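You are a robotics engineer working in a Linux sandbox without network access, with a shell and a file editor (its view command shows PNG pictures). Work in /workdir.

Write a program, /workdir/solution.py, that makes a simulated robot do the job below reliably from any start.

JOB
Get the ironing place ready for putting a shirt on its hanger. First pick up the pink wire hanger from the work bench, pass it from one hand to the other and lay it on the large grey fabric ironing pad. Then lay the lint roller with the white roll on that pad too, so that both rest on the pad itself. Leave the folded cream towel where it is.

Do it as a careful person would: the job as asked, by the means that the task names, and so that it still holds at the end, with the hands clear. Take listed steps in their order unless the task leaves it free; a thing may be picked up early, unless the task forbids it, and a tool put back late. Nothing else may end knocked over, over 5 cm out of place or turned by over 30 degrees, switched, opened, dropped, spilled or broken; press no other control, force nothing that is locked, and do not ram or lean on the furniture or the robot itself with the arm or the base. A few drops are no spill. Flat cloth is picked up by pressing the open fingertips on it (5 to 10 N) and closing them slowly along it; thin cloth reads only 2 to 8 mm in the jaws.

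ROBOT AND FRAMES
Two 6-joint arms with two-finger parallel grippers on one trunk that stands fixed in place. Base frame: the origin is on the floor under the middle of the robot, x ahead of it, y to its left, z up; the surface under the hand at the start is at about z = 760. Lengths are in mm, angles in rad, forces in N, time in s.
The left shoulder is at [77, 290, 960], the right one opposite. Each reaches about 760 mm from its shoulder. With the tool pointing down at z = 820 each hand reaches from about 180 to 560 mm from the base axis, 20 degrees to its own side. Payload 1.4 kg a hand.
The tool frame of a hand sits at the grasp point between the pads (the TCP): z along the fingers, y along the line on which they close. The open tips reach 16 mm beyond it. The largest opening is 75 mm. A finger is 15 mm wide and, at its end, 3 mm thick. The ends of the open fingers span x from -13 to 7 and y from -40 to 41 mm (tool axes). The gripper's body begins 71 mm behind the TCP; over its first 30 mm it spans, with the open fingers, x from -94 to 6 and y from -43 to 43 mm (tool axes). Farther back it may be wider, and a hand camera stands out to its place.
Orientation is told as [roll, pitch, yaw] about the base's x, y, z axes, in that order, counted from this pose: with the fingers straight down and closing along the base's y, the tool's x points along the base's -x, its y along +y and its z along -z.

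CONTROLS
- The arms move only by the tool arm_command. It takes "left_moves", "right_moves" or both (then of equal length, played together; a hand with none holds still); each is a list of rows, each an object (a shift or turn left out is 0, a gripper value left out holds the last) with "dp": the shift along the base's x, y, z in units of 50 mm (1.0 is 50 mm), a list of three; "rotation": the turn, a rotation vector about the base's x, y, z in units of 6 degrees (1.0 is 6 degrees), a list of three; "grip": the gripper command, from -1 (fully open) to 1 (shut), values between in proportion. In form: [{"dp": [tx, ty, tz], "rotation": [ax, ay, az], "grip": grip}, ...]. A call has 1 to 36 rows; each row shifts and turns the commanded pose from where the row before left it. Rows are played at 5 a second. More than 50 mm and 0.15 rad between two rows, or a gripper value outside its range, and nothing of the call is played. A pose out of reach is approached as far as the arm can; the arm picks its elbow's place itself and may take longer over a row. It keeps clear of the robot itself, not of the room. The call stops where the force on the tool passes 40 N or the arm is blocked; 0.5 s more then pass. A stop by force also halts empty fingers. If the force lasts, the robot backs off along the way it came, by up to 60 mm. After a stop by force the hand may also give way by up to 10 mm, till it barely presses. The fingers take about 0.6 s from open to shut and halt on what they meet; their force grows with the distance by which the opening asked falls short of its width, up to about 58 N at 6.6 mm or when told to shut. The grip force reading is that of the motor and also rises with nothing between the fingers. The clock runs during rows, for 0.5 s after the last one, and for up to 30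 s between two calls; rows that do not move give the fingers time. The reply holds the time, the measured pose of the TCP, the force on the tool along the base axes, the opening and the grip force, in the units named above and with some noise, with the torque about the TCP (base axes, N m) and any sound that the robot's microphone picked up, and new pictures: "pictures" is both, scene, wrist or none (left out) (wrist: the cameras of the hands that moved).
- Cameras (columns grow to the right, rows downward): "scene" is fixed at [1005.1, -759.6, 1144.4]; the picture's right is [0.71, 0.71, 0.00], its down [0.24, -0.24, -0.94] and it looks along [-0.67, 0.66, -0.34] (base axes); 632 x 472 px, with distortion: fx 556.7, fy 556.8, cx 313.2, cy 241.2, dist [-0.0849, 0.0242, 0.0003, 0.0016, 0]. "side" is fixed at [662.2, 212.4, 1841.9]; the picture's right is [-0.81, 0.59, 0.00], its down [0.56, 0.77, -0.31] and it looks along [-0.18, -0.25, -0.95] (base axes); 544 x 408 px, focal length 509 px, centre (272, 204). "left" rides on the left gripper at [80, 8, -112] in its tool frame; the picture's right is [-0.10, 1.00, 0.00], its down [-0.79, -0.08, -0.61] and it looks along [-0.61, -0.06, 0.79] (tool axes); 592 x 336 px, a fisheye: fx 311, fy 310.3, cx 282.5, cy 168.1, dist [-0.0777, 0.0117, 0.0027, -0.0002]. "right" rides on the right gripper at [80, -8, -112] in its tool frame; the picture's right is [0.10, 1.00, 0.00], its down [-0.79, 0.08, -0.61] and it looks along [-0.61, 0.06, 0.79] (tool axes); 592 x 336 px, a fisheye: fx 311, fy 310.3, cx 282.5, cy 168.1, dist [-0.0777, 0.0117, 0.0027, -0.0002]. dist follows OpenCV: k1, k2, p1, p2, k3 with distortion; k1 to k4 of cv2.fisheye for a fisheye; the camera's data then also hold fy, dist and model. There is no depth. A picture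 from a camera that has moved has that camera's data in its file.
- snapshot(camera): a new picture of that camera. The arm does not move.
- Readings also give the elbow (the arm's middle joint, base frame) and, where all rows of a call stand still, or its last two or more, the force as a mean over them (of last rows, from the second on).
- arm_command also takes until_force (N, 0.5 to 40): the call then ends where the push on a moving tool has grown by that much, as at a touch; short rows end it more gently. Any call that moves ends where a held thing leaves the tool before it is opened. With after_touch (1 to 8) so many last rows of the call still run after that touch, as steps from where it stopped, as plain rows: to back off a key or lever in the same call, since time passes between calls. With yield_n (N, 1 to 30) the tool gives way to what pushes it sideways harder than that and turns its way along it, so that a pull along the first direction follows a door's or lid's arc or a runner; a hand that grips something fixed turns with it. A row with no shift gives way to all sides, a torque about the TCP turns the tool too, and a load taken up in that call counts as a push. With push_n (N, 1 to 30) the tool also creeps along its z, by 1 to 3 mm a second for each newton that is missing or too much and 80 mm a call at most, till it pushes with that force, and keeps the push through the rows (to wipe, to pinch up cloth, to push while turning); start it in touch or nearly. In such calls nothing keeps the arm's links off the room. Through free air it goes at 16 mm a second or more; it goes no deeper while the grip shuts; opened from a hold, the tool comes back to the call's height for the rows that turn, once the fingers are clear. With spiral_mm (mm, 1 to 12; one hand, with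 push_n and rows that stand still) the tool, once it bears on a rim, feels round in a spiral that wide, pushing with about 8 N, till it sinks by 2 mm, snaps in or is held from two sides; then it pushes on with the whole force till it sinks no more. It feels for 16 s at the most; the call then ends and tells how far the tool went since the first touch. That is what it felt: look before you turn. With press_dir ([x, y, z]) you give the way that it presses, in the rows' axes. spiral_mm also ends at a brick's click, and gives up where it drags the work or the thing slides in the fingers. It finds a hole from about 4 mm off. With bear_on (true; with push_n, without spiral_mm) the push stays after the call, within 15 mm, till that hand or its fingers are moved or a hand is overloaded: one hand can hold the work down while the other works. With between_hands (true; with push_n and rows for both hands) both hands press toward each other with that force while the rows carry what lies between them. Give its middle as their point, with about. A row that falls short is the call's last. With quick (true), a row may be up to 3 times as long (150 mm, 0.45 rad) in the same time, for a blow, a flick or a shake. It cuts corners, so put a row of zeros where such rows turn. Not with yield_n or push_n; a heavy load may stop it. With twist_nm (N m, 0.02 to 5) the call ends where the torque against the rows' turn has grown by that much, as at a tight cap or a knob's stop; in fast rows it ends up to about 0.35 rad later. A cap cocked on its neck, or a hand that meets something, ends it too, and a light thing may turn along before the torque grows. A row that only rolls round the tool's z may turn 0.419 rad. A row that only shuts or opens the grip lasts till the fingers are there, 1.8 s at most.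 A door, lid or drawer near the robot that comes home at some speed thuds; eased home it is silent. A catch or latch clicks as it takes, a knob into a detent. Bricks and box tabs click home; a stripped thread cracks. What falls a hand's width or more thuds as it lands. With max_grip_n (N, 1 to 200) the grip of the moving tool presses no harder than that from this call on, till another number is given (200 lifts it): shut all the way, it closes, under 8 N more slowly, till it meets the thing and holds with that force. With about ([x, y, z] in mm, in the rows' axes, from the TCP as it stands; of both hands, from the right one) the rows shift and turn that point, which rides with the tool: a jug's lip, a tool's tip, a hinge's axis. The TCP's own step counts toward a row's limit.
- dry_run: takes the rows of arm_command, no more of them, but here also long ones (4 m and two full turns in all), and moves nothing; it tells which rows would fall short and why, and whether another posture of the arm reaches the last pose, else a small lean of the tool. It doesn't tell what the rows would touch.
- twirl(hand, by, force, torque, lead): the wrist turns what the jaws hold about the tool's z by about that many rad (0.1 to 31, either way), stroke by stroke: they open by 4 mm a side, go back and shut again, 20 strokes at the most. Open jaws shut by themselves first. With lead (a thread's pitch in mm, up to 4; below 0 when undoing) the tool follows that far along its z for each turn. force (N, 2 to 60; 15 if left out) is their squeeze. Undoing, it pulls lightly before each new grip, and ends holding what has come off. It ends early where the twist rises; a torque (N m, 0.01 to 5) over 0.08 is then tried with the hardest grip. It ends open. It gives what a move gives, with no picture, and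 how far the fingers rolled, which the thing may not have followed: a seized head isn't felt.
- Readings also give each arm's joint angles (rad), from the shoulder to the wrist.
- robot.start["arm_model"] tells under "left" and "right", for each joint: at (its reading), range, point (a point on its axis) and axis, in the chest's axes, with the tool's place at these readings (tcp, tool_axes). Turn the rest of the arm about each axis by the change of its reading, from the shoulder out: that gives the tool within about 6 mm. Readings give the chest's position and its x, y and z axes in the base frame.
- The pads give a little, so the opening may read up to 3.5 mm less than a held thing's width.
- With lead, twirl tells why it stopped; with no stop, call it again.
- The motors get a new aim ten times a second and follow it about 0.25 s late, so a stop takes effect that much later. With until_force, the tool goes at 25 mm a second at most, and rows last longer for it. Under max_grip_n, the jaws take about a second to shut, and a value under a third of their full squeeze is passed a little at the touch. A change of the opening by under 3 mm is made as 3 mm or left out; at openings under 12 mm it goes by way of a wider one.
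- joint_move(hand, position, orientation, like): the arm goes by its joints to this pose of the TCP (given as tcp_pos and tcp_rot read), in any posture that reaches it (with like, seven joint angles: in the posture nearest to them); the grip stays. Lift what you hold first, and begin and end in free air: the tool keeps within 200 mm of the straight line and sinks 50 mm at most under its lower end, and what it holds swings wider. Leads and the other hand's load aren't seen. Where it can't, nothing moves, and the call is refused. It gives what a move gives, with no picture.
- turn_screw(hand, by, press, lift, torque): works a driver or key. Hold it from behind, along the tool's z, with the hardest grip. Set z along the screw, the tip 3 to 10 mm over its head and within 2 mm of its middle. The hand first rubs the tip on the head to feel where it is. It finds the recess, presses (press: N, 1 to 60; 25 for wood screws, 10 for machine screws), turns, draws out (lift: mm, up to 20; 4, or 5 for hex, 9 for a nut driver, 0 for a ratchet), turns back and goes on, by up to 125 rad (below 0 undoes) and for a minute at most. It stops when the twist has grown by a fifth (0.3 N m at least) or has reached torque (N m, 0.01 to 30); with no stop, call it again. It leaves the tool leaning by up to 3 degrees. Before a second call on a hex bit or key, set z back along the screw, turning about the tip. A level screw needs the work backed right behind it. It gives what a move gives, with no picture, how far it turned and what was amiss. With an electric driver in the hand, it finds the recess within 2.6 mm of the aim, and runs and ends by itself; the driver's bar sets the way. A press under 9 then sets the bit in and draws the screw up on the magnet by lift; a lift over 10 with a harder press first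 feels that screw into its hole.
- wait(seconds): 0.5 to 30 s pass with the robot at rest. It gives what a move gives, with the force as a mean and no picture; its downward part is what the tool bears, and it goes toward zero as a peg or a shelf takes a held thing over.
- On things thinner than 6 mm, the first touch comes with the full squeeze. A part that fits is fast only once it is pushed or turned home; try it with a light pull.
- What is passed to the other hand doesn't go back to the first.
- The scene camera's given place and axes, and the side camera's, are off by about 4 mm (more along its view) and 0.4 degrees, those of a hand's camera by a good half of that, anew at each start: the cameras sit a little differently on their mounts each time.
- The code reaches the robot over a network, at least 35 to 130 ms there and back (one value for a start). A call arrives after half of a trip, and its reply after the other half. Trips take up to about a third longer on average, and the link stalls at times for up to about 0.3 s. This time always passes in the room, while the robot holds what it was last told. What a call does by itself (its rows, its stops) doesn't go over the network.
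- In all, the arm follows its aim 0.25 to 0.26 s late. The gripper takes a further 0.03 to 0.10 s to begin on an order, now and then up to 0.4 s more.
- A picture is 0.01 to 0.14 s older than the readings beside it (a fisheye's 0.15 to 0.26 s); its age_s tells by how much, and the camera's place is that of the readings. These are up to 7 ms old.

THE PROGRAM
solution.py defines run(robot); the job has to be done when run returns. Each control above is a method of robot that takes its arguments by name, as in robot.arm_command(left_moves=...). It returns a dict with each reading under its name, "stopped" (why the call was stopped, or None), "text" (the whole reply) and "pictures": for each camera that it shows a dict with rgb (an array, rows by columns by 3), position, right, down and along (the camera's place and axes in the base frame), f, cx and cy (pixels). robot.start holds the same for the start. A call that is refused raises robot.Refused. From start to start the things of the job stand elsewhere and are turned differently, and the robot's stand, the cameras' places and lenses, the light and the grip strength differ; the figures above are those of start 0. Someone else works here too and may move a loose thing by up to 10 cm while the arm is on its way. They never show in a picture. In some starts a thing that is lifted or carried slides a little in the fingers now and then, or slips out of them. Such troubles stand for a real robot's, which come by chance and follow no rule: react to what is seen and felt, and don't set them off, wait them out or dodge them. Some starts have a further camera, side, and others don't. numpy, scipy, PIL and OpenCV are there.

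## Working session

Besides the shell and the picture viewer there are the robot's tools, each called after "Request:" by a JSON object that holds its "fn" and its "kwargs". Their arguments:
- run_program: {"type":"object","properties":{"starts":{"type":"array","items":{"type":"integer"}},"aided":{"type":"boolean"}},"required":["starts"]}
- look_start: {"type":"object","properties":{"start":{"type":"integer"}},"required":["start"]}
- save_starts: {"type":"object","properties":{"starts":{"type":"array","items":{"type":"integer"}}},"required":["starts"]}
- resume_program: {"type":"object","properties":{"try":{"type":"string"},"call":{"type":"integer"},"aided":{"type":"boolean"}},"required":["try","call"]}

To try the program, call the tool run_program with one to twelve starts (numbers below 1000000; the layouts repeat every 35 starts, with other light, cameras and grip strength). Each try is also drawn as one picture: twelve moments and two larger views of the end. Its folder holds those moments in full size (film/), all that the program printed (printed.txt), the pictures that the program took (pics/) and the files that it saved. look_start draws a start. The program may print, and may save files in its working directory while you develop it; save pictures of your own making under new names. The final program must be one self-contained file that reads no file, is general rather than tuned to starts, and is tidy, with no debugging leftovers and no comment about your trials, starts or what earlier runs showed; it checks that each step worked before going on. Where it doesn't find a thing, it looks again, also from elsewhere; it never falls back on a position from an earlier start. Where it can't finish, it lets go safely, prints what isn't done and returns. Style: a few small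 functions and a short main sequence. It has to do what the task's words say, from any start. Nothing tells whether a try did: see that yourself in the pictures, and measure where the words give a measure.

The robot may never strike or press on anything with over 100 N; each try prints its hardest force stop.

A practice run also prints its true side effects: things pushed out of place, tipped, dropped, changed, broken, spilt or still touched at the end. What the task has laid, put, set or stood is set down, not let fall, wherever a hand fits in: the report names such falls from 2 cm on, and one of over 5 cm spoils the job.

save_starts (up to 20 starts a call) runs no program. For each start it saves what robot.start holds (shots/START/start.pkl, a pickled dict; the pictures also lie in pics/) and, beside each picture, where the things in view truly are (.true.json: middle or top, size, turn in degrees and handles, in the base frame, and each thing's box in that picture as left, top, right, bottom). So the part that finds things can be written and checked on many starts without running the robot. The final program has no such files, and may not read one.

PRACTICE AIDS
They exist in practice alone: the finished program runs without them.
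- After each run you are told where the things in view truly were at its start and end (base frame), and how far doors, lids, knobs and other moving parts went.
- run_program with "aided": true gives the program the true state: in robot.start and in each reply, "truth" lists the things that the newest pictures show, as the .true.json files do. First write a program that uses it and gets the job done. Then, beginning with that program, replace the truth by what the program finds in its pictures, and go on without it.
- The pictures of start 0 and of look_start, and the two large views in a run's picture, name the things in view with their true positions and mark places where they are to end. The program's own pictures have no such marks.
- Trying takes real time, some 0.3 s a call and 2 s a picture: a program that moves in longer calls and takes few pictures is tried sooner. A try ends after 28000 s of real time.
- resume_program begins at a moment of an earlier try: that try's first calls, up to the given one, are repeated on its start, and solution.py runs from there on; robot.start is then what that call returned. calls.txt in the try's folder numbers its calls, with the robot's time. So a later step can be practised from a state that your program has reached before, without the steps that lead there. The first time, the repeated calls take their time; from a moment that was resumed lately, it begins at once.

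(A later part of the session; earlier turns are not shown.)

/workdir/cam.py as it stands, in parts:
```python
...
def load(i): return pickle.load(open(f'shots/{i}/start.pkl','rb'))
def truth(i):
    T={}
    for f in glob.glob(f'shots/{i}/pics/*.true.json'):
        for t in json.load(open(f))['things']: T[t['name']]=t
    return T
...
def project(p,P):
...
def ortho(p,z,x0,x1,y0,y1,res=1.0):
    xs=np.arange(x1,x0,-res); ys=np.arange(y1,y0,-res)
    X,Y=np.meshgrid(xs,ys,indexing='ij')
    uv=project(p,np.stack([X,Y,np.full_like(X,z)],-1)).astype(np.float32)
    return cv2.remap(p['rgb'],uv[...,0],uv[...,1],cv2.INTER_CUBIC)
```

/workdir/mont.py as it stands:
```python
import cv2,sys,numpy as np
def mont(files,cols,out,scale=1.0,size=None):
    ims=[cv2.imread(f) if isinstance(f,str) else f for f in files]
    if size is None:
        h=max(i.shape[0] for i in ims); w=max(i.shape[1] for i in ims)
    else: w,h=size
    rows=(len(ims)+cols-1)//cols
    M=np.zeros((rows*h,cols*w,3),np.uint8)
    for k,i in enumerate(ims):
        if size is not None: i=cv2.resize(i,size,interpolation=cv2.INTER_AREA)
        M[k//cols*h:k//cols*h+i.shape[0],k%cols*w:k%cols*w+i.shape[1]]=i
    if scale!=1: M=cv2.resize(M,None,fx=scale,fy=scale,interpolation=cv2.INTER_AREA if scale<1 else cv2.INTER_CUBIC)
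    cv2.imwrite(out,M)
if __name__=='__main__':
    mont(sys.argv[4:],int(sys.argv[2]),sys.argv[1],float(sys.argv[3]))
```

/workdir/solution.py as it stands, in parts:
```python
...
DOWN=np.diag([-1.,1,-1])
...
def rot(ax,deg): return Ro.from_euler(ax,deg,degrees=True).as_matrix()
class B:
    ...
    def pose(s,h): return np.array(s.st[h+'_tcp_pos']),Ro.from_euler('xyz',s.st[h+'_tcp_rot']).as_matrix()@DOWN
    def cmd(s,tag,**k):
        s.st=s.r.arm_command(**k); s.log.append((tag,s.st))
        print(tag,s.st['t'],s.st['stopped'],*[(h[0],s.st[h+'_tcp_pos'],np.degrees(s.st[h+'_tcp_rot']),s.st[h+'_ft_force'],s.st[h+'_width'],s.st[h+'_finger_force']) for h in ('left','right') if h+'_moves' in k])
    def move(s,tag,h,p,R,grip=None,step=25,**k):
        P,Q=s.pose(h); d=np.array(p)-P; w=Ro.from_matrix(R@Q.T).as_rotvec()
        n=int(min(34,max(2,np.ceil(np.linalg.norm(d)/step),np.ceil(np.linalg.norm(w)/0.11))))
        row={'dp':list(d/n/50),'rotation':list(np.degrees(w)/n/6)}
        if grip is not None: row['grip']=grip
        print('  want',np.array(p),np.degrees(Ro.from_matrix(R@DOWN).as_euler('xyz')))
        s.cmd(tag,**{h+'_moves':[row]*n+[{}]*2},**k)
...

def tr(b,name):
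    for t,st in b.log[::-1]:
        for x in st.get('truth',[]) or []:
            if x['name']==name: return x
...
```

Request:
{"fn": "run_program", "kwargs": {"starts": [0,3,9,17], "aided": true}}

```text
start 0: the program ran to its end; ended at 71 s after 59 calls; force stops 0; side effects: none; picture: runs/004_start0/film.png
truly, at the start (base frame, mm): wire hanger middle [634.0, -200.0, 818.0], turned 90.0 degrees; ironing pad middle [520.0, 230.0, 767.0], turned 90.0 degrees; lint roller middle [401.0, -156.0, 786.0], turned 90.0 degrees; left bench drawer middle [462.0, 184.0, 632.0], slid to 0.0 (shut 0.0, open 330.0); folded hand towel middle [545.0, -191.0, 787.0], turned 90.0 degrees
truly, at the end (base frame, mm): wire hanger middle [571.0, 274.0, 776.0], turned 121.0 degrees; ironing pad middle [520.0, 230.0, 767.0], turned 90.0 degrees; lint roller middle [404.0, -111.0, 786.0], turned 93.0 degrees; left bench drawer middle [462.0, 184.0, 632.0], slid to 0.0 (shut 0.0, open 330.0); iron cord middle [637.0, 471.0, 916.0]; folded hand towel middle [545.0, -191.0, 787.0], turned 90.0 degrees
truly, parts that move: left bench drawer slides from 0 (shut) to 330 (open) mm: 0 at the start, 0 to 0 on the way, 0 at the end; middle bench drawer slides from 0 (shut) to 330 (open) mm: 0 at the start, 0 to 0 on the way, 0 at the end; right bench drawer slides from 0 (shut) to 330 (open) mm: 0 at the start, 0 to 0 on the way, 0 at the end; bench light switch rocker turns from -7 (shut) to 7 (open) degrees: 7 at the start, 7 to 7 on the way, 7 at the end
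  -31.9 -90. ]
rat 49.9 None ('l', [398.3, -185.2, 786.6], array([ -0.6, -31.5, -89.8]), [-4.1, 5.4, 0.8], 55.8, 0.0)
   TRUTH rat [('wire hanger', [571.0, 274.0, 776.0], 121.0, 90), ('lint roller', [401.0, -156.0, 786.0], 90.0, 0), ('ironing pad', [520.0, 230.0, 767.0], 90.0, 0)]
rshut 51.7 None ('l', [399.2, -186.2, 787.2], array([ -0.2, -31.9, -90. ]), [3.6, -4.1, 1.4], 26.8, 57.9)
  want [ 401. -186.  876.] [ -0.  -31.9 -90. ]
rlift 53.2 stopped in row 5 (left hand): the held thing left the tool; the commanded pose is now the measured one ('l', [399.5, -184.2, 847.2], array([ -0.7, -31.2, -89.6]), [1.0, -1.4, -1.9], 0.0, 44.6)
   TRUTH rlift [('wire hanger', [571.0, 274.0, 776.0], 121.0, 90), ('lint roller', [395.0, -152.0, 786.0], 88.0, 0), ('ironing pad', [520.0, 230.0, 767.0], 90.0, 0)]
  want [501.4 112.5 870. ] [  0.  -31.9 -60. ]
rover 57.0 None ('l', [502.4, 111.2, 866.1], array([ -0.2, -31.1, -59.5]), [2.4, -1.3, -1.5], 0.0, 44.2)
   TRUTH rover [('wire hanger', [571.0, 274.0, 776.0], 121.0, 90), ('lint roller', [404.0, -111.0, 786.0], 93.0, 18), ('ironing pad', [520.0, 230.0, 767.0], 90.0, 0)]
  want [501.4 112.5 820. ] [  0.  -31.9 -60. ]
rlow 58.8 None ('l', [502.6, 110.0, 830.6], array([  1. , -33. , -60.7]), [-0.7, -0.5, 1.9], 0.0, 44.1)
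   TRUTH rlow [('wire hanger', [571.0, 274.0, 776.0], 121.0, 90), ('lint roller', [404.0, -111.0, 786.0], 93.0, 18), ('ironing pad', [520.0, 230.0, 767.0], 90.0, 0)]
  want [501.4 112.5 792. ] [  0.  -31.9 -60. ]
rdown 61.2 stopped in row 5 (left hand): the force on the tool changed by as much as was asked; the commanded pose now lies on the row's line, as far along as the tool got ('l', [498.4, 114.0, 792.2], array([ -0.4, -31.6, -60. ]), [1.2, -0.8, -0.9], 0.0, 44.4)
   TRUTH rdown [('wire hanger', [571.0, 274.0, 776.0], 121.0, 90), ('lint roller', [404.0, -111.0, 786.0], 93.0, 18), ('ironing pad', [520.0, 230.0, 767.0], 90.0, 0)]
ropen 63.1 None ('l', [497.7, 113.3, 792.2], array([ -0.3, -31.5, -60.1]), [1.8, 0.1, -0.9], 48.7, 0.1)
  want [472.3 162.9 893.4] [  0.  -31.9 -60. ]
rup 65.2 None ('l', [473.1, 162.2, 892.4], array([ -0.2, -31.9, -59.5]), [0.6, -1.3, -2.3], 48.7, 0.0)
   TRUTH rup [('wire hanger', [571.0, 274.0, 776.0], 121.0, 90), ('lint roller', [404.0, -111.0, 786.0], 93.0, 18), ('ironing pad', [520.0, 230.0, 767.0], 90.0, 0)]
   TRUTH end [('wire hanger', [571.0, 274.0, 776.0], 121.0, 90), ('lint roller', [404.0, -111.0, 786.0], 93.0, 18), ('ironing pad', [520.0, 230.0, 767.0], 90.0, 0)]

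start 3: the program ran to its end; ended at 67 s after 59 calls; force stops 0; side effects: none; picture: runs/004_start3/film.png
truly, at the start (base frame, mm): wire hanger middle [484.0, -100.0, 818.0], turned 90.0 degrees; ironing pad middle [370.0, 330.0, 767.0], turned 90.0 degrees; lint roller middle [207.0, -111.0, 786.0], turned -81.0 degrees; iron cord middle [487.0, 571.0, 916.0]; folded hand towel middle [395.0, -91.0, 787.0], turned 90.0 degrees; bench light switch rocker middle [180.0, 595.0, 1243.0], turned to 7.0 degrees (shut -7.0, open 7.0)
truly, at the end (base frame, mm): wire hanger middle [420.0, 369.0, 776.0], turned 117.0 degrees; ironing pad middle [369.0, 330.0, 767.0], turned 90.0 degrees; lint roller middle [207.0, -111.0, 786.0], turned -81.0 degrees; iron cord middle [487.0, 571.0, 916.0]; right bench drawer middle [313.0, -623.0, 632.0], slid to 0.0 (shut 0.0, open 330.0); bench light switch rocker middle [180.0, 595.0, 1243.0], turned to 7.0 degrees (shut -7.0, open 7.0)
truly, parts that move: bench light switch rocker turns from -7 (shut) to 7 (open) degrees: 7 at the start, 7 to 7 on the way, 7 at the end; right bench drawer slides from 0 (shut) to 330 (open) mm: 0 at the start, 0 to 0 on the way, 0 at the end
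, 857.5], array([  0.2, -10.5, -80.8]), [1.2, -0.7, 1.0], 56.7, 0.1)
   TRUTH rnear [('wire hanger', [420.0, 369.0, 776.0], 117.0, 90), ('lint roller', [207.0, -111.0, 786.0], -81.0, 0), ('ironing pad', [370.0, 330.0, 767.0], 90.0, 0)]
  want [202.2 -81.4 788. ] [  0.  -10.  -80.9]
rat 46.0 None ('l', [201.5, -71.3, 855.8], array([  0.2, -10.5, -80.8]), [0.4, 0.5, 0.8], 56.7, 0.0)
   TRUTH rat [('wire hanger', [420.0, 369.0, 776.0], 117.0, 90), ('lint roller', [207.0, -111.0, 786.0], -81.0, 0), ('ironing pad', [370.0, 330.0, 767.0], 90.0, 0)]
rshut 48.0 None ('l', [201.0, -71.1, 854.5], array([  0.2, -10.5, -80.8]), [0.4, -0.8, 1.2], 0.0, 40.4)
  want [202.2 -81.4 876. ] [  0.  -10.  -80.9]
rlift 49.4 None ('l', [203.3, -78.3, 875.0], array([  0.1, -10. , -80.8]), [-0.8, 4.6, -0.7], 0.0, 40.4)
   TRUTH rlift [('wire hanger', [420.0, 369.0, 776.0], 117.0, 90), ('lint roller', [207.0, -111.0, 786.0], -81.0, 0), ('ironing pad', [370.0, 330.0, 767.0], 90.0, 0)]
  want [263.4 364.9 870. ] [  0. -10. -60.]
rover 54.1 None ('l', [260.3, 363.8, 869.3], array([  0.1,  -9. , -60.2]), [-1.6, -1.2, -0.4], 0.0, 40.5)
   TRUTH rover [('wire hanger', [420.0, 369.0, 776.0], 117.0, 90), ('lint roller', [207.0, -111.0, 786.0], -81.0, 0), ('ironing pad', [370.0, 330.0, 767.0], 90.0, 0)]
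  want [263.4 364.9 820. ] [  0. -10. -60.]
rlow 55.5 None ('l', [267.0, 364.5, 823.0], array([  0.3, -10.1, -60.1]), [-0.2, 0.1, 2.6], 0.0, 40.5)
   TRUTH rlow [('wire hanger', [420.0, 369.0, 776.0], 117.0, 90), ('lint roller', [207.0, -111.0, 786.0], -81.0, 0), ('ironing pad', [370.0, 330.0, 767.0], 90.0, 0)]
  want [263.4 364.9 792. ] [  0. -10. -60.]
rdown 57.8 None ('l', [262.0, 365.3, 791.0], array([  0.2, -10. , -60. ]), [0.2, -1.1, 2.8], 0.0, 40.8)
   TRUTH rdown [('wire hanger', [420.0, 369.0, 776.0], 117.0, 90), ('lint roller', [207.0, -111.0, 786.0], -81.0, 0), ('ironing pad', [370.0, 330.0, 767.0], 90.0, 0)]
ropen 59.6 None ('l', [266.5, 366.5, 791.7], array([  0.9, -10.1, -60.4]), [-0.5, -0.7, 1.9], 48.3, 0.0)
  want [253.9 381.4 908.3] [  0. -10. -60.]
rup 61.6 None ('l', [246.1, 378.7, 901.9], array([ -1.8,  -9.6, -59.4]), [-0.5, -1.8, -1.5], 48.3, 0.3)
   TRUTH rup [('wire hanger', [420.0, 369.0, 776.0], 117.0, 90), ('lint roller', [207.0, -111.0, 786.0], -81.0, 0), ('ironing pad', [369.0, 330.0, 767.0], 90.0, 0)]
   TRUTH end [('wire hanger', [420.0, 369.0, 776.0], 117.0, 90), ('lint roller', [207.0, -111.0, 786.0], -81.0, 0), ('ironing pad', [369.0, 330.0, 767.0], 90.0, 0)]

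start 9: the program ran to its end; ended at 73 s after 59 calls; force stops 0; side effects: lint roller is still touched; picture: runs/004_start9/film.png
truly, at the start (base frame, mm): wire hanger middle [534.0, -250.0, 818.0], turned 90.0 degrees; ironing pad middle [420.0, 180.0, 767.0], turned 90.0 degrees; lint roller middle [266.0, -254.0, 786.0], turned 78.0 degrees; left bench drawer middle [362.0, 133.0, 632.0], slid to 0.0 (shut 0.0, open 330.0); folded hand towel middle [445.0, -241.0, 787.0], turned 90.0 degrees; iron cord middle [537.0, 421.0, 916.0]; middle bench drawer middle [362.0, -320.0, 632.0], slid to 0.0 (shut 0.0, open 330.0); bench light switch rocker middle [230.0, 445.0, 1243.0], turned to 7.0 degrees (shut -7.0, open 7.0)
truly, at the end (base frame, mm): wire hanger middle [465.0, 233.0, 776.0], turned 126.0 degrees; ironing pad middle [420.0, 180.0, 767.0], turned 90.0 degrees; lint roller middle [362.0, 128.0, 884.0], turned 120.0 degrees; iron cord middle [537.0, 421.0, 916.0]; folded hand towel middle [445.0, -241.0, 787.0], turned 90.0 degrees; middle bench drawer middle [362.0, -320.0, 632.0], slid to 0.0 (shut 0.0, open 330.0)
truly, parts that move: left bench drawer slides from 0 (shut) to 330 (open) mm: 0 at the start, 0 to 0 on the way, 0 at the end; middle bench drawer slides from 0 (shut) to 330 (open) mm: 0 at the start, 0 to 0 on the way, 0 at the end; bench light switch rocker turns from -7 (shut) to 7 (open) degrees: 7 at the start, 7 to 7 on the way, 7 at the end; right bench drawer slides from 0 (shut) to 330 (open) mm: 0 at the start, 0 to 0 on the way, 0 at the end
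0], 75.0, 0), ('ironing pad', [420.0, 180.0, 767.0], 90.0, 0)]
  want [ 259.6 -283.3  788. ] [   0.   -37.  -102.3]
rat 51.2 None ('l', [261.0, -283.3, 796.7], array([   0. ,  -37.3, -102.2]), [-2.5, 8.2, 3.9], 56.1, 0.1)
   TRUTH rat [('wire hanger', [465.0, 233.0, 776.0], 126.0, 90), ('lint roller', [258.0, -256.0, 786.0], 75.0, 0), ('ironing pad', [420.0, 180.0, 767.0], 90.0, 0)]
rshut 53.0 None ('l', [261.4, -286.1, 797.0], array([   0.2,  -37.7, -101.9]), [0.6, 2.0, 3.6], 50.0, 54.1)
  want [ 259.6 -283.3  876. ] [   0.   -37.  -102.3]
rlift 54.4 None ('l', [256.7, -277.7, 840.5], array([  -1.7,  -35.3, -101. ]), [-0.4, 0.0, -1.1], 50.0, 53.6)
   TRUTH rlift [('wire hanger', [465.0, 233.0, 776.0], 126.0, 90), ('lint roller', [256.0, -251.0, 829.0], 76.0, 3), ('ironing pad', [420.0, 180.0, 767.0], 90.0, 0)]
  want [401.4  62.5 870. ] [  0. -37. -60.]
rover 58.8 None ('l', [398.9, 61.3, 874.1], array([  0.5, -36.4, -60.9]), [2.9, -2.4, -1.7], 50.0, 54.2)
   TRUTH rover [('wire hanger', [465.0, 233.0, 776.0], 126.0, 90), ('lint roller', [391.0, 71.0, 870.0], 117.0, 1), ('ironing pad', [420.0, 180.0, 767.0], 90.0, 0)]
  want [401.4  62.5 820. ] [  0. -37. -60.]
rlow 60.8 None ('l', [399.6, 62.2, 827.6], array([  0.6, -37.8, -60.4]), [-0.2, -0.7, 1.6], 50.0, 54.2)
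   TRUTH rlow [('wire hanger', [465.0, 233.0, 776.0], 126.0, 90), ('lint roller', [393.0, 72.0, 823.0], 118.0, 1), ('ironing pad', [420.0, 180.0, 767.0], 90.0, 0)]
  want [401.4  62.5 792. ] [  0. -37. -60.]
rdown 62.9 stopped in row 4 (left hand): the force on the tool changed by as much as was asked; the commanded pose now lies on the row's line, as far along as the tool got ('l', [401.8, 61.1, 803.8], array([  0.2, -37.7, -60.1]), [2.1, 0.3, 0.1], 50.0, 53.7)
   TRUTH rdown [('wire hanger', [465.0, 233.0, 776.0], 126.0, 90), ('lint roller', [395.0, 72.0, 800.0], 118.0, 0), ('ironing pad', [420.0, 180.0, 767.0], 90.0, 0)]
ropen 64.5 None ('l', [402.0, 61.1, 803.9], array([  0.2, -37.8, -60.1]), [1.3, -0.9, -0.4], 50.2, 12.3)
  want [368.3 119.8 887.8] [  0. -37. -60.]
rup 66.6 None ('l', [368.8, 120.0, 883.2], array([ -0.6, -36.1, -59.4]), [1.1, -1.7, -1.7], 50.2, 12.2)
   TRUTH rup [('wire hanger', [465.0, 233.0, 776.0], 126.0, 90), ('lint roller', [362.0, 128.0, 883.0], 120.0, 12), ('ironing pad', [420.0, 180.0, 767.0], 90.0, 0)]
   TRUTH end [('wire hanger', [465.0, 233.0, 776.0], 126.0, 90), ('lint roller', [362.0, 128.0, 884.0], 120.0, 12), ('ironing pad', [420.0, 180.0, 767.0], 90.0, 0)]

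start 17: the program ran to its end; ended at 66 s after 59 calls; force stops 0; side effects: none; picture: runs/004_start17/film.png
truly, at the start (base frame, mm): wire hanger middle [484.0, -250.0, 818.0], turned 90.0 degrees; ironing pad middle [370.0, 180.0, 767.0], turned 90.0 degrees; lint roller middle [222.0, -159.0, 786.0], turned -74.0 degrees; folded hand towel middle [395.0, -241.0, 787.0], turned 90.0 degrees; iron cord middle [487.0, 421.0, 916.0]
truly, at the end (base frame, mm): wire hanger middle [429.0, 213.0, 776.0], turned 115.0 degrees; ironing pad middle [370.0, 180.0, 767.0], turned 90.0 degrees; lint roller middle [222.0, -159.0, 786.0], turned -74.0 degrees; iron cord middle [487.0, 421.0, 916.0]; folded hand towel middle [395.0, -241.0, 787.0], turned 90.0 degrees
7], array([  0. , -10.4, -74.5]), [0.5, 1.5, 2.2], 56.1, 0.1)
   TRUTH rnear [('wire hanger', [429.0, 213.0, 776.0], 115.0, 90), ('lint roller', [222.0, -159.0, 786.0], -74.0, 0), ('ironing pad', [370.0, 180.0, 767.0], 90.0, 0)]
  want [ 214.  -130.1  788. ] [  0.  -10.  -74.5]
rat 45.9 None ('l', [213.0, -125.2, 829.3], array([  0. , -10.4, -74.5]), [0.7, -1.0, 2.7], 56.1, 0.1)
   TRUTH rat [('wire hanger', [429.0, 213.0, 776.0], 115.0, 90), ('lint roller', [222.0, -159.0, 786.0], -74.0, 0), ('ironing pad', [370.0, 180.0, 767.0], 90.0, 0)]
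rshut 47.7 None ('l', [212.3, -123.2, 827.2], array([ -0.1,  -9.7, -74.4]), [-1.1, 3.6, 0.6], 0.0, 43.6)
  want [ 214.  -130.1  876. ] [  0.  -10.  -74.5]
rlift 49.0 None ('l', [213.7, -128.3, 868.3], array([  0.1,  -9.1, -74.5]), [-0.2, 2.4, -1.6], 0.0, 43.8)
   TRUTH rlift [('wire hanger', [429.0, 213.0, 776.0], 115.0, 90), ('lint roller', [222.0, -159.0, 786.0], -74.0, 0), ('ironing pad', [370.0, 180.0, 767.0], 90.0, 0)]
  want [263.4 214.9 870. ] [  0. -10. -60.]
rover 52.9 None ('l', [266.7, 210.8, 872.0], array([  0.9, -10.4, -60.3]), [2.7, -2.1, 0.2], 0.0, 43.8)
   TRUTH rover [('wire hanger', [429.0, 213.0, 776.0], 115.0, 90), ('lint roller', [222.0, -159.0, 786.0], -74.0, 0), ('ironing pad', [370.0, 180.0, 767.0], 90.0, 0)]
  want [263.4 214.9 820. ] [  0. -10. -60.]
rlow 54.6 None ('l', [262.5, 216.3, 822.8], array([  0.3, -10.4, -59.9]), [0.1, -0.9, 1.8], 0.0, 44.0)
   TRUTH rlow [('wire hanger', [429.0, 213.0, 776.0], 115.0, 90), ('lint roller', [222.0, -159.0, 786.0], -74.0, 0), ('ironing pad', [370.0, 180.0, 767.0], 90.0, 0)]
  want [263.4 214.9 792. ] [  0. -10. -60.]
rdown 56.8 None ('l', [263.2, 215.9, 792.1], array([ -0.5,  -9.9, -60.2]), [-0.3, 0.5, 1.2], 0.0, 43.3)
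   TRUTH rdown [('wire hanger', [429.0, 213.0, 776.0], 115.0, 90), ('lint roller', [222.0, -159.0, 786.0], -74.0, 0), ('ironing pad', [370.0, 180.0, 767.0], 90.0, 0)]
ropen 58.6 None ('l', [262.9, 215.3, 791.5], array([ -0.5, -10.1, -60.2]), [0.0, -0.4, 1.1], 48.5, 0.0)
  want [253.9 231.4 908.3] [  0. -10. -60.]
rup 60.6 None ('l', [250.0, 231.7, 905.5], array([ -0.7,  -9.3, -59.9]), [-0.1, -0.8, -1.9], 48.5, 0.0)
   TRUTH rup [('wire hanger', [429.0, 213.0, 776.0], 115.0, 90), ('lint roller', [222.0, -159.0, 786.0], -74.0, 0), ('ironing pad', [370.0, 180.0, 767.0], 90.0, 0)]
   TRUTH end [('wire hanger', [429.0, 213.0, 776.0], 115.0, 90), ('lint roller', [222.0, -159.0, 786.0], -74.0, 0), ('ironing pad', [370.0, 180.0, 767.0], 90.0, 0)]
```

```bash
cd /workdir; cat > sheet.py <<'E'
import pickle,sys,cv2
from mont import mont
def sheet(runs,tags,cols,out='v/a.png',size=None,scale=1):
    ims=[]
    for r in runs:
        L=pickle.load(open(f'runs/{r}/log.pkl','rb'))
        for t,s in L:
            for c,p in s.get('pictures',{}).items():
                if t in tags:
                    im=p['rgb'][:,:,::-1].copy(); cv2.putText(im,r+' '+t,(5,15),0,0.6,(0,255,0),2); ims.append(im)
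    mont(ims,cols,out,scale,size)
E
python3 -c "
from sheet import *
sheet(['004_start0','004_start9','004_start3'],['rnear_left','rat_left','rlift_left'],3)
L=pickle.load(open('runs/004_start3/log.pkl','rb'))
for t,s in L:
    if t in('rat',): print([l for l in s['text'].split('\n') if not l.startswith('right')])
"
```

```text
['t: 46.0', 'left_tcp_pos: [201.5, -71.3, 855.8]', 'left_tcp_rot: [0.003, -0.183, -1.41]', 'left_ft_force: [0.4, 0.5, 0.8]', 'left_torque: [0.04, 0.0, -0.04]', 'left_width: 56.7', 'left_finger_force: 0.0', 'left_joint angles: [1.215, 0.555, 0.0, 1.597, 0.81, 1.539, -0.192]', 'left_elbow: [115.1, 151.0, 1184.0]', "left hand out of reach, approached as far as the arm can: row 1 (row 1: the arm would meet the robot's body; short by 23.0 mm and 0.0 rad)", "left joints allow a turn about the tool's z of: [0.175, -2.269]", 'chest position: [-0.3, 0.1, 960.1]', 'chest axes: [[1.0, 0.0, 0.0], [0.0, 1.0, 0.0], [0.0, 0.0, 1.0]]']
```

View /workdir/v/a.png

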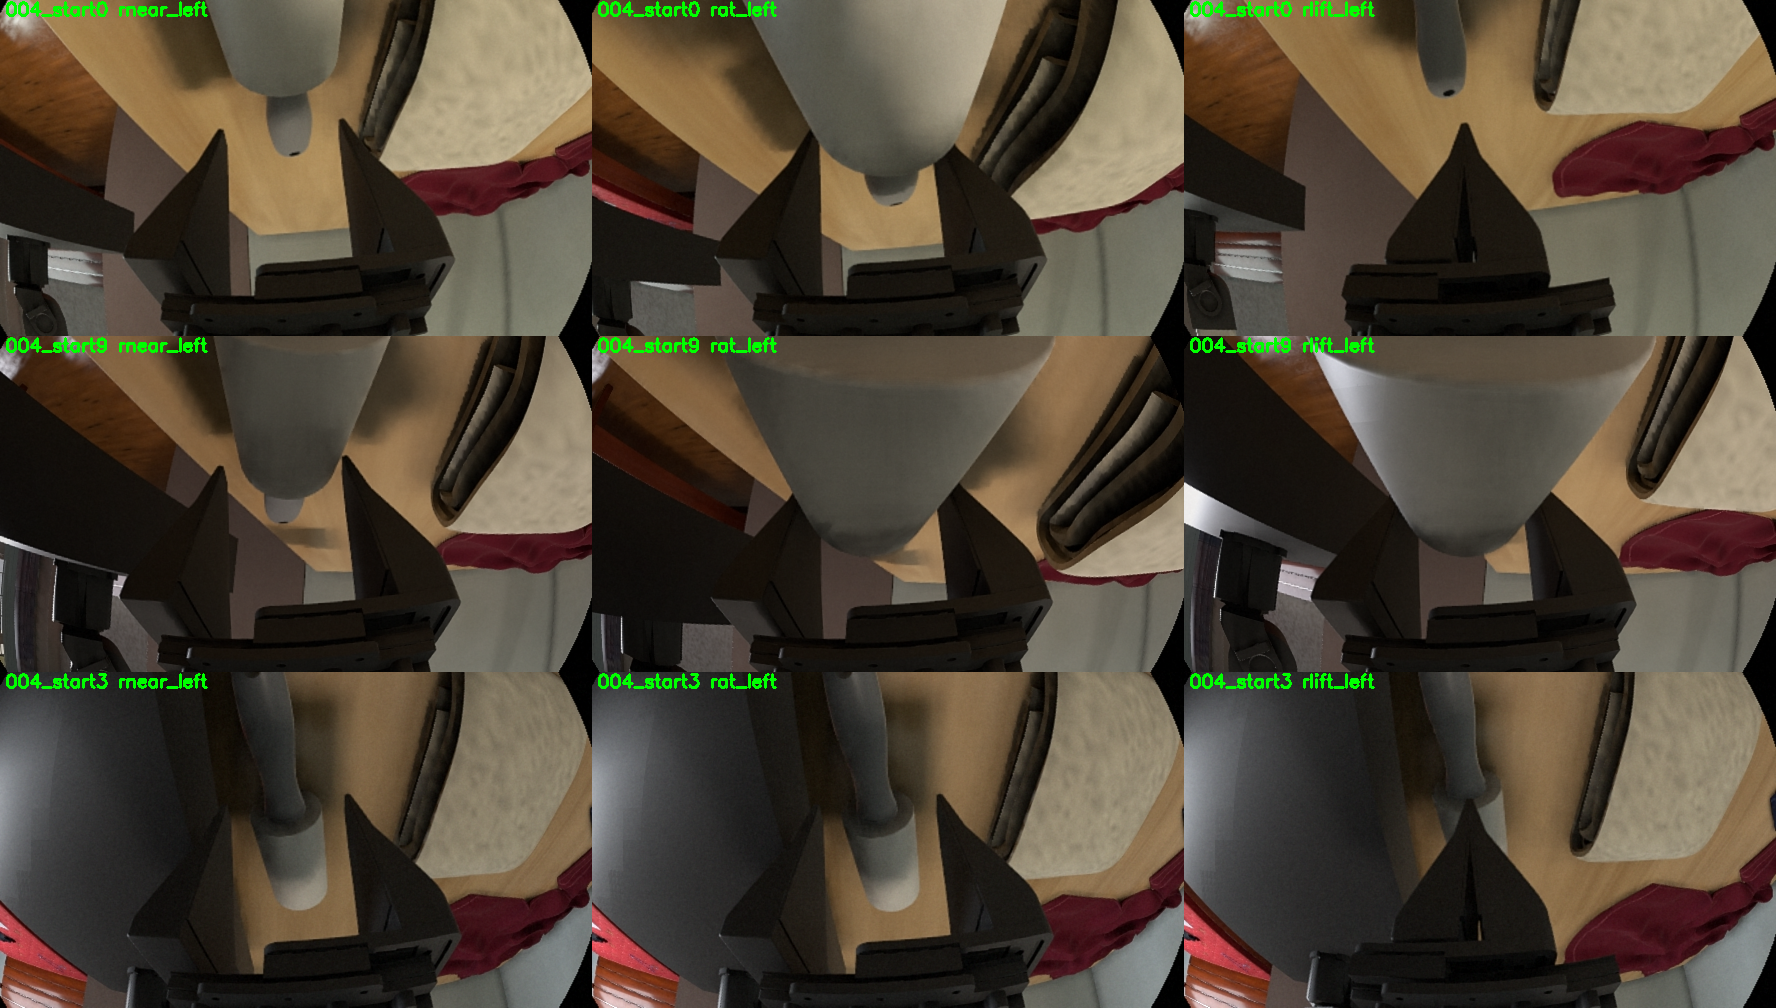

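```bash
cd /workdir; python3 -c "
from cam import *
from mont import mont
import pickle
ims=[]
for i,c in [(1,'side'),(0,'side'),(13,'scene'),(18,'scene')]:
    s=load(i);h=truth(i)['lint roller']['centre']
    im=ortho(s['pictures'][c],786,h[0]-50,h[0]+50,h[1]-130,h[1]+130,1/3)[:,:,::-1].copy()
    for k in range(-120,121,20): cv2.line(im,(390+3*k,0),(390+3*k,10),(0,255,0)); cv2.putText(im,str(-k),(380+3*k,22),0,0.35,(0,255,0))
    ims.append(im)
for r in ['003_start1']:
    L=dict(pickle.load(open(f'runs/{r}/log.pkl','rb')))
    for t in ['mid_left','mid_right','rback_right','hover_left']:
        p=list(L[t]['pictures'].values())[0]; h=[299,-80]
        ims.append(ortho(p,786,h[0]-50,h[0]+50,h[1]-130,h[1]+130,1/3)[:,:,::-1].copy())
mont(ims,2,'v/a.png')
# base plate corner triangulation
s=load(2);p=s['pictures']['scene'];im=p['rgb'][:,:,::-1].copy()
im=cv2.resize(im,None,fx=2,fy=2,interpolation=cv2.INTER_CUBIC)
for P in [(x,y,z) for x in (-120,120) for y in (-420,420) for z in (833,893)]:
    u=project(p,np.array(P))*2+0.5; cv2.circle(im,tuple(np.round(u).astype(int).tolist()),3,(0,255,0),-1)
cv2.imwrite('v/b.png',im[200:700,:1000])
"
```

```text
(no output)
```

View /workdir/v/a.png

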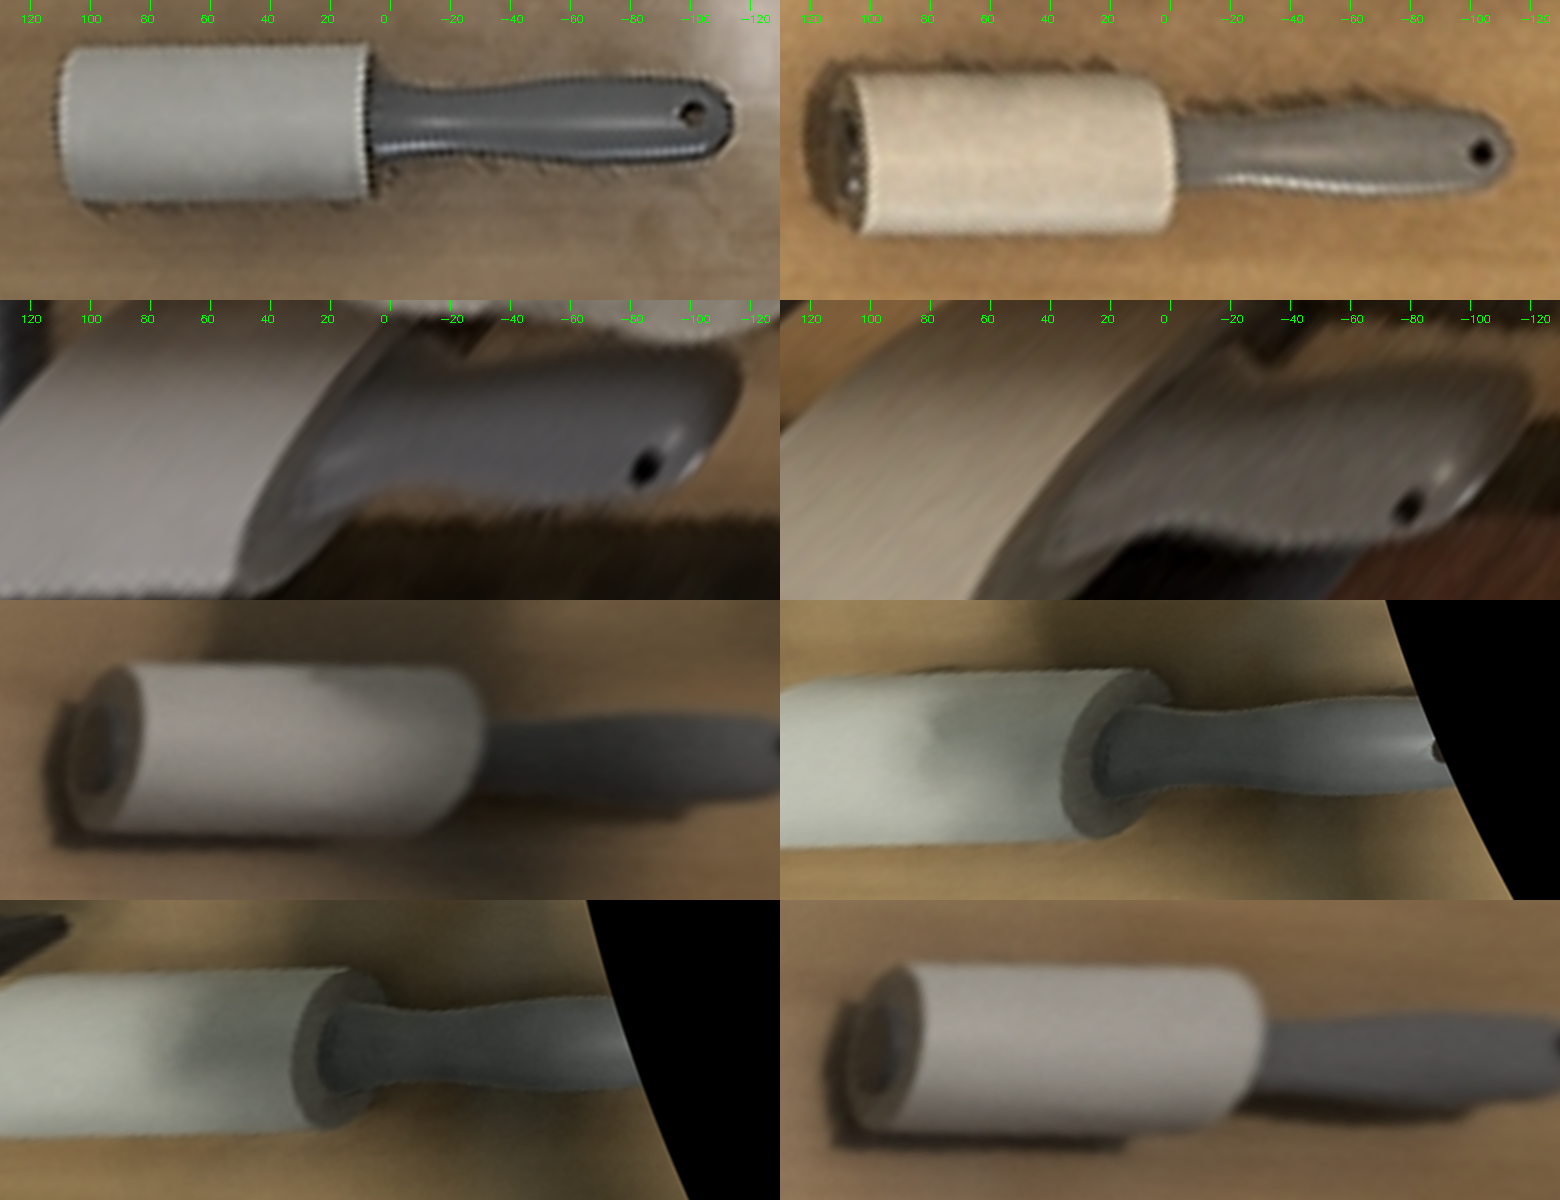

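View /workdir/v/b.png

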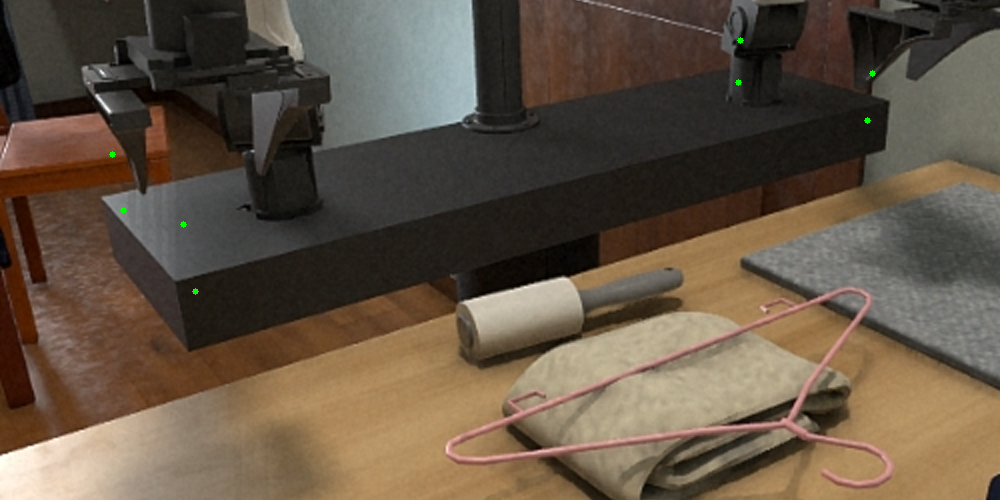

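```bash
cd /workdir; cp solution.py exp1.py; python3 - <<'E'
s=open('solution.py').read()
i=s.index('def tr(b')
s=s[:i]+'''
def dry(b,h,poses,grip):
    P,Q=b.pose(h); rows=[]
    for p,R in poses:
        rows.append({'dp':list((np.array(p)-P)/50),'rotation':list(np.degrees(Ro.from_matrix(R@Q.T).as_rotvec())/6),'grip':grip}); P,Q=np.array(p),R
    return b.r.dry_run(**{h+'_moves':rows})
def run(robot):
    b=B(robot); out=[]
    for h,yaw in (('left',-90),('right',90),('right',-90)):
      if h=='left': b.move('x','right',[200,-520,980],DOWN)
      elif yaw==90: b.move('x','left',[300,300,980],DOWN); b.move('x','right',[300,-300,980],DOWN)
      for grip in (-1,-0.3):
       for roll in (0,10,20,30):
        for lean in (0,20):
         R=rot('y',roll)@rot('z',yaw)@rot('y',-lean)@DOWN
         res=[]
         for x in (170,185,200,215,230,245):
            g=np.array([x,-100,786.])
            r=dry(b,h,[([300,-100,960],R),(g-R[:,2]*110,R),(g,R)],grip)
            res.append(r)
         out.append((h,yaw,grip,roll,lean,res))
    pickle.dump(out,open('dry.pkl','wb'))
'''
s=s.replace("        print(tag,","        0 and print(tag,").replace("        print('  want'","        0 and print('  want'")
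open('solution.py','w').write(s)
E
```

```text
(no output)
```

Request:
{"fn": "run_program", "kwargs": {"starts": [3]}}

```text
start 3: the program ran to its end; ended at 21 s after 291 calls; force stops 0; side effects: none; picture: runs/005_start3/film.png
truly, at the start (base frame, mm): wire hanger middle [484.0, -100.0, 818.0], turned 90.0 degrees; ironing pad middle [370.0, 330.0, 767.0], turned 90.0 degrees; lint roller middle [207.0, -111.0, 786.0], turned -81.0 degrees; iron cord middle [487.0, 571.0, 916.0]; folded hand towel middle [395.0, -91.0, 787.0], turned 90.0 degrees; bench light switch rocker middle [180.0, 595.0, 1243.0], turned to 7.0 degrees (shut -7.0, open 7.0)
truly, at the end (base frame, mm): wire hanger middle [484.0, -100.0, 818.0], turned 90.0 degrees; ironing pad middle [370.0, 330.0, 767.0], turned 90.0 degrees; lint roller middle [207.0, -111.0, 786.0], turned -81.0 degrees; folded hand towel middle [395.0, -91.0, 787.0], turned 90.0 degrees; iron cord middle [487.0, 571.0, 916.0]; bench light switch rocker middle [180.0, 595.0, 1243.0], turned to 7.0 degrees (shut -7.0, open 7.0)
truly, parts that move: bench light switch rocker turns from -7 (shut) to 7 (open) degrees: 7 at the start, 7 to 7 on the way, 7 at the end
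```

```bash
cd /workdir; python3 -c "
import pickle,re
O=pickle.load(open('runs/005_start3/dry.pkl','rb'))
print(O[0][5][0]); print(O[0][5][-1])
for h,yaw,g,roll,lean,res in O:
    if g==-1 and h=='right' and yaw==-90: continue
    print(h,yaw,g,roll,lean,[ (re.findall(r'short by ([\d.]+)',r['text']) or ['ok'])[-1] for r in res])
"
```

```text
{'stopped': None, 'text': 'left hand would fall short: row 1, 2, 3 (row 1: joint 4 at its end (1 is at the shoulder); short by 81.0 mm and 0.332 rad; no clear posture reaches the last pose from here)', 'left hand would fall short': 'row 1, 2, 3 (row 1: joint 4 at its end (1 is at the shoulder); short by 81.0 mm and 0.332 rad; no clear posture reaches the last pose from here)', 'pictures': {}}
{'stopped': None, 'text': 'left hand would fall short: row 1, 2 (row 1: joint 4 at its end (1 is at the shoulder); short by 81.0 mm and 0.332 rad; another posture of the arm reaches the last pose)', 'left hand would fall short': 'row 1, 2 (row 1: joint 4 at its end (1 is at the shoulder); short by 81.0 mm and 0.332 rad; another posture of the arm reaches the last pose)', 'pictures': {}}
left -90 -1 0 0 ['81.0', '81.0', '81.0', '81.0', '81.0', '81.0']
left -90 -1 0 20 ['96.0', '96.0', '96.0', '52.0', 'ok', 'ok']
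left -90 -1 10 0 ['125.0', '125.0', '125.0', '125.0', '125.0', '125.0']
left -90 -1 10 20 ['90.0', '90.0', '53.0', '17.0', 'ok', 'ok']
left -90 -1 20 0 ['167.0', '167.0', '167.0', '167.0', '167.0', '167.0']
left -90 -1 20 20 ['12.0', '12.0', '12.0', '12.0', '12.0', '12.0']
left -90 -1 30 0 ['206.0', '206.0', '206.0', '206.0', '206.0', '206.0']
left -90 -1 30 20 ['55.0', '55.0', '55.0', '55.0', '55.0', '55.0']
left -90 -0.3 0 0 ['81.0', '81.0', '81.0', '81.0', '81.0', '81.0']
left -90 -0.3 0 20 ['96.0', '96.0', '96.0', '52.0', 'ok', 'ok']
left -90 -0.3 10 0 ['125.0', '125.0', '125.0', '125.0', '125.0', '125.0']
left -90 -0.3 10 20 ['90.0', '90.0', '53.0', '17.0', 'ok', 'ok']
left -90 -0.3 20 0 ['167.0', '167.0', '167.0', '167.0', '167.0', '167.0']
left -90 -0.3 20 20 ['12.0', '12.0', '12.0', '12.0', '12.0', '12.0']
left -90 -0.3 30 0 ['206.0', '206.0', '206.0', '206.0', '206.0', '206.0']
left -90 -0.3 30 20 ['55.0', '55.0', '55.0', '55.0', '55.0', '55.0']
right 90 -1 0 0 ['89.0', '89.0', '87.0', '39.0', 'ok', 'ok']
right 90 -1 0 20 ['94.0', '95.0', '94.0', '44.0', 'ok', 'ok']
right 90 -1 10 0 ['83.0', '83.0', '40.0', 'ok', 'ok', 'ok']
right 90 -1 10 20 ['89.0', '89.0', '46.0', '8.0', 'ok', 'ok']
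right 90 -1 20 0 ['24.0', '24.0', '24.0', '24.0', '24.0', '24.0']
right 90 -1 20 20 ['86.0', '64.0', '20.0', 'ok', 'ok', 'ok']
right 90 -1 30 0 ['74.0', '74.0', '74.0', '74.0', '74.0', '74.0']
right 90 -1 30 20 ['6.0', '6.0', '6.0', '6.0', '6.0', '6.0']
right 90 -0.3 0 0 ['89.0', '89.0', '87.0', '39.0', 'ok', 'ok']
right 90 -0.3 0 20 ['94.0', '95.0', '94.0', '44.0', 'ok', 'ok']
right 90 -0.3 10 0 ['83.0', '83.0', '40.0', 'ok', 'ok', 'ok']
right 90 -0.3 10 20 ['89.0', '89.0', '46.0', '8.0', 'ok', 'ok']
right 90 -0.3 20 0 ['24.0', '24.0', '24.0', '24.0', '24.0', '24.0']
right 90 -0.3 20 20 ['86.0', '64.0', '20.0', 'ok', 'ok', 'ok']
right 90 -0.3 30 0 ['74.0', '74.0', '74.0', '74.0', '74.0', '74.0']
right 90 -0.3 30 20 ['6.0', '6.0', '6.0', '6.0', '6.0', '6.0']
right -90 -0.3 0 0 ['8.0', '8.0', '8.0', '8.0', '8.0', '8.0']
right -90 -0.3 0 20 ['24.0', '24.0', '24.0', '24.0', '24.0', '24.0']
right -90 -0.3 10 0 ['3.0', '3.0', '3.0', '3.0', '3.0', '3.0']
right -90 -0.3 10 20 ['40.0', '40.0', '40.0', '40.0', '40.0', '40.0']
right -90 -0.3 20 0 ['30.0', '30.0', '30.0', '30.0', '30.0', '30.0']
right -90 -0.3 20 20 ['75.0', '75.0', '75.0', '75.0', '75.0', '75.0']
right -90 -0.3 30 0 ['101.0', '101.0', '101.0', '101.0', '101.0', '101.0']
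right -90 -0.3 30 20 ['102.0', '102.0', '102.0', '102.0', '102.0', '102.0']
```

```bash
cd /workdir; python3 - <<'E'
s=open('solution.py').read()
i=s.index('def run(robot')
s=s[:i]+'''
def run(robot):
    b=B(robot); out=[]
    for h,yaw,y in (('left',-90,-80),('right',90,-180)):
      if h=='left': b.move('x','right',[200,-520,980],DOWN)
      elif yaw==90: b.move('x','left',[300,300,980],DOWN)
      b.move('x',h,[260,y,920],rot('z',yaw)@rot('y',-15)@DOWN)
      for grip in (-1,-0.4,0,1):
       b.grip('g',h,grip)
       for roll in (0,10,20,30):
        for lean in (15,):
         R=rot('y',roll)@rot('z',yaw)@rot('y',-lean)@DOWN
         res=[]
         for x in (180,190,200,210,220,230):
            g=np.array([x,y,788.])
            r=dry(b,h,[(g-R[:,2]*90+[30,0,0],R),(g-R[:,2]*90,R),(g,R)],grip)
            res.append(r)
         out.append((h,yaw,grip,roll,lean,res))
    pickle.dump(out,open('dry.pkl','wb'))
'''
open('solution.py','w').write(s)
E
```

```text
(no output)
```

Request:
{"fn": "run_program", "kwargs": {"starts": [3], "aided": true}}

```text
start 3: the program ran to its end; ended at 36 s after 204 calls; force stops 0; side effects: none; picture: runs/006_start3/film.png
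truly, at the start (base frame, mm): wire hanger middle [484.0, -100.0, 818.0], turned 90.0 degrees; ironing pad middle [370.0, 330.0, 767.0], turned 90.0 degrees; lint roller middle [207.0, -111.0, 786.0], turned -81.0 degrees; iron cord middle [487.0, 571.0, 916.0]; folded hand towel middle [395.0, -91.0, 787.0], turned 90.0 degrees; bench light switch rocker middle [180.0, 595.0, 1243.0], turned to 7.0 degrees (shut -7.0, open 7.0)
truly, at the end (base frame, mm): wire hanger middle [484.0, -100.0, 818.0], turned 90.0 degrees; ironing pad middle [370.0, 330.0, 767.0], turned 90.0 degrees; lint roller middle [207.0, -111.0, 786.0], turned -81.0 degrees; folded hand towel middle [395.0, -91.0, 787.0], turned 90.0 degrees; iron cord middle [487.0, 571.0, 916.0]; bench light switch rocker middle [180.0, 595.0, 1243.0], turned to 7.0 degrees (shut -7.0, open 7.0)
truly, parts that move: bench light switch rocker turns from -7 (shut) to 7 (open) degrees: 7 at the start, 7 to 7 on the way, 7 at the end
```

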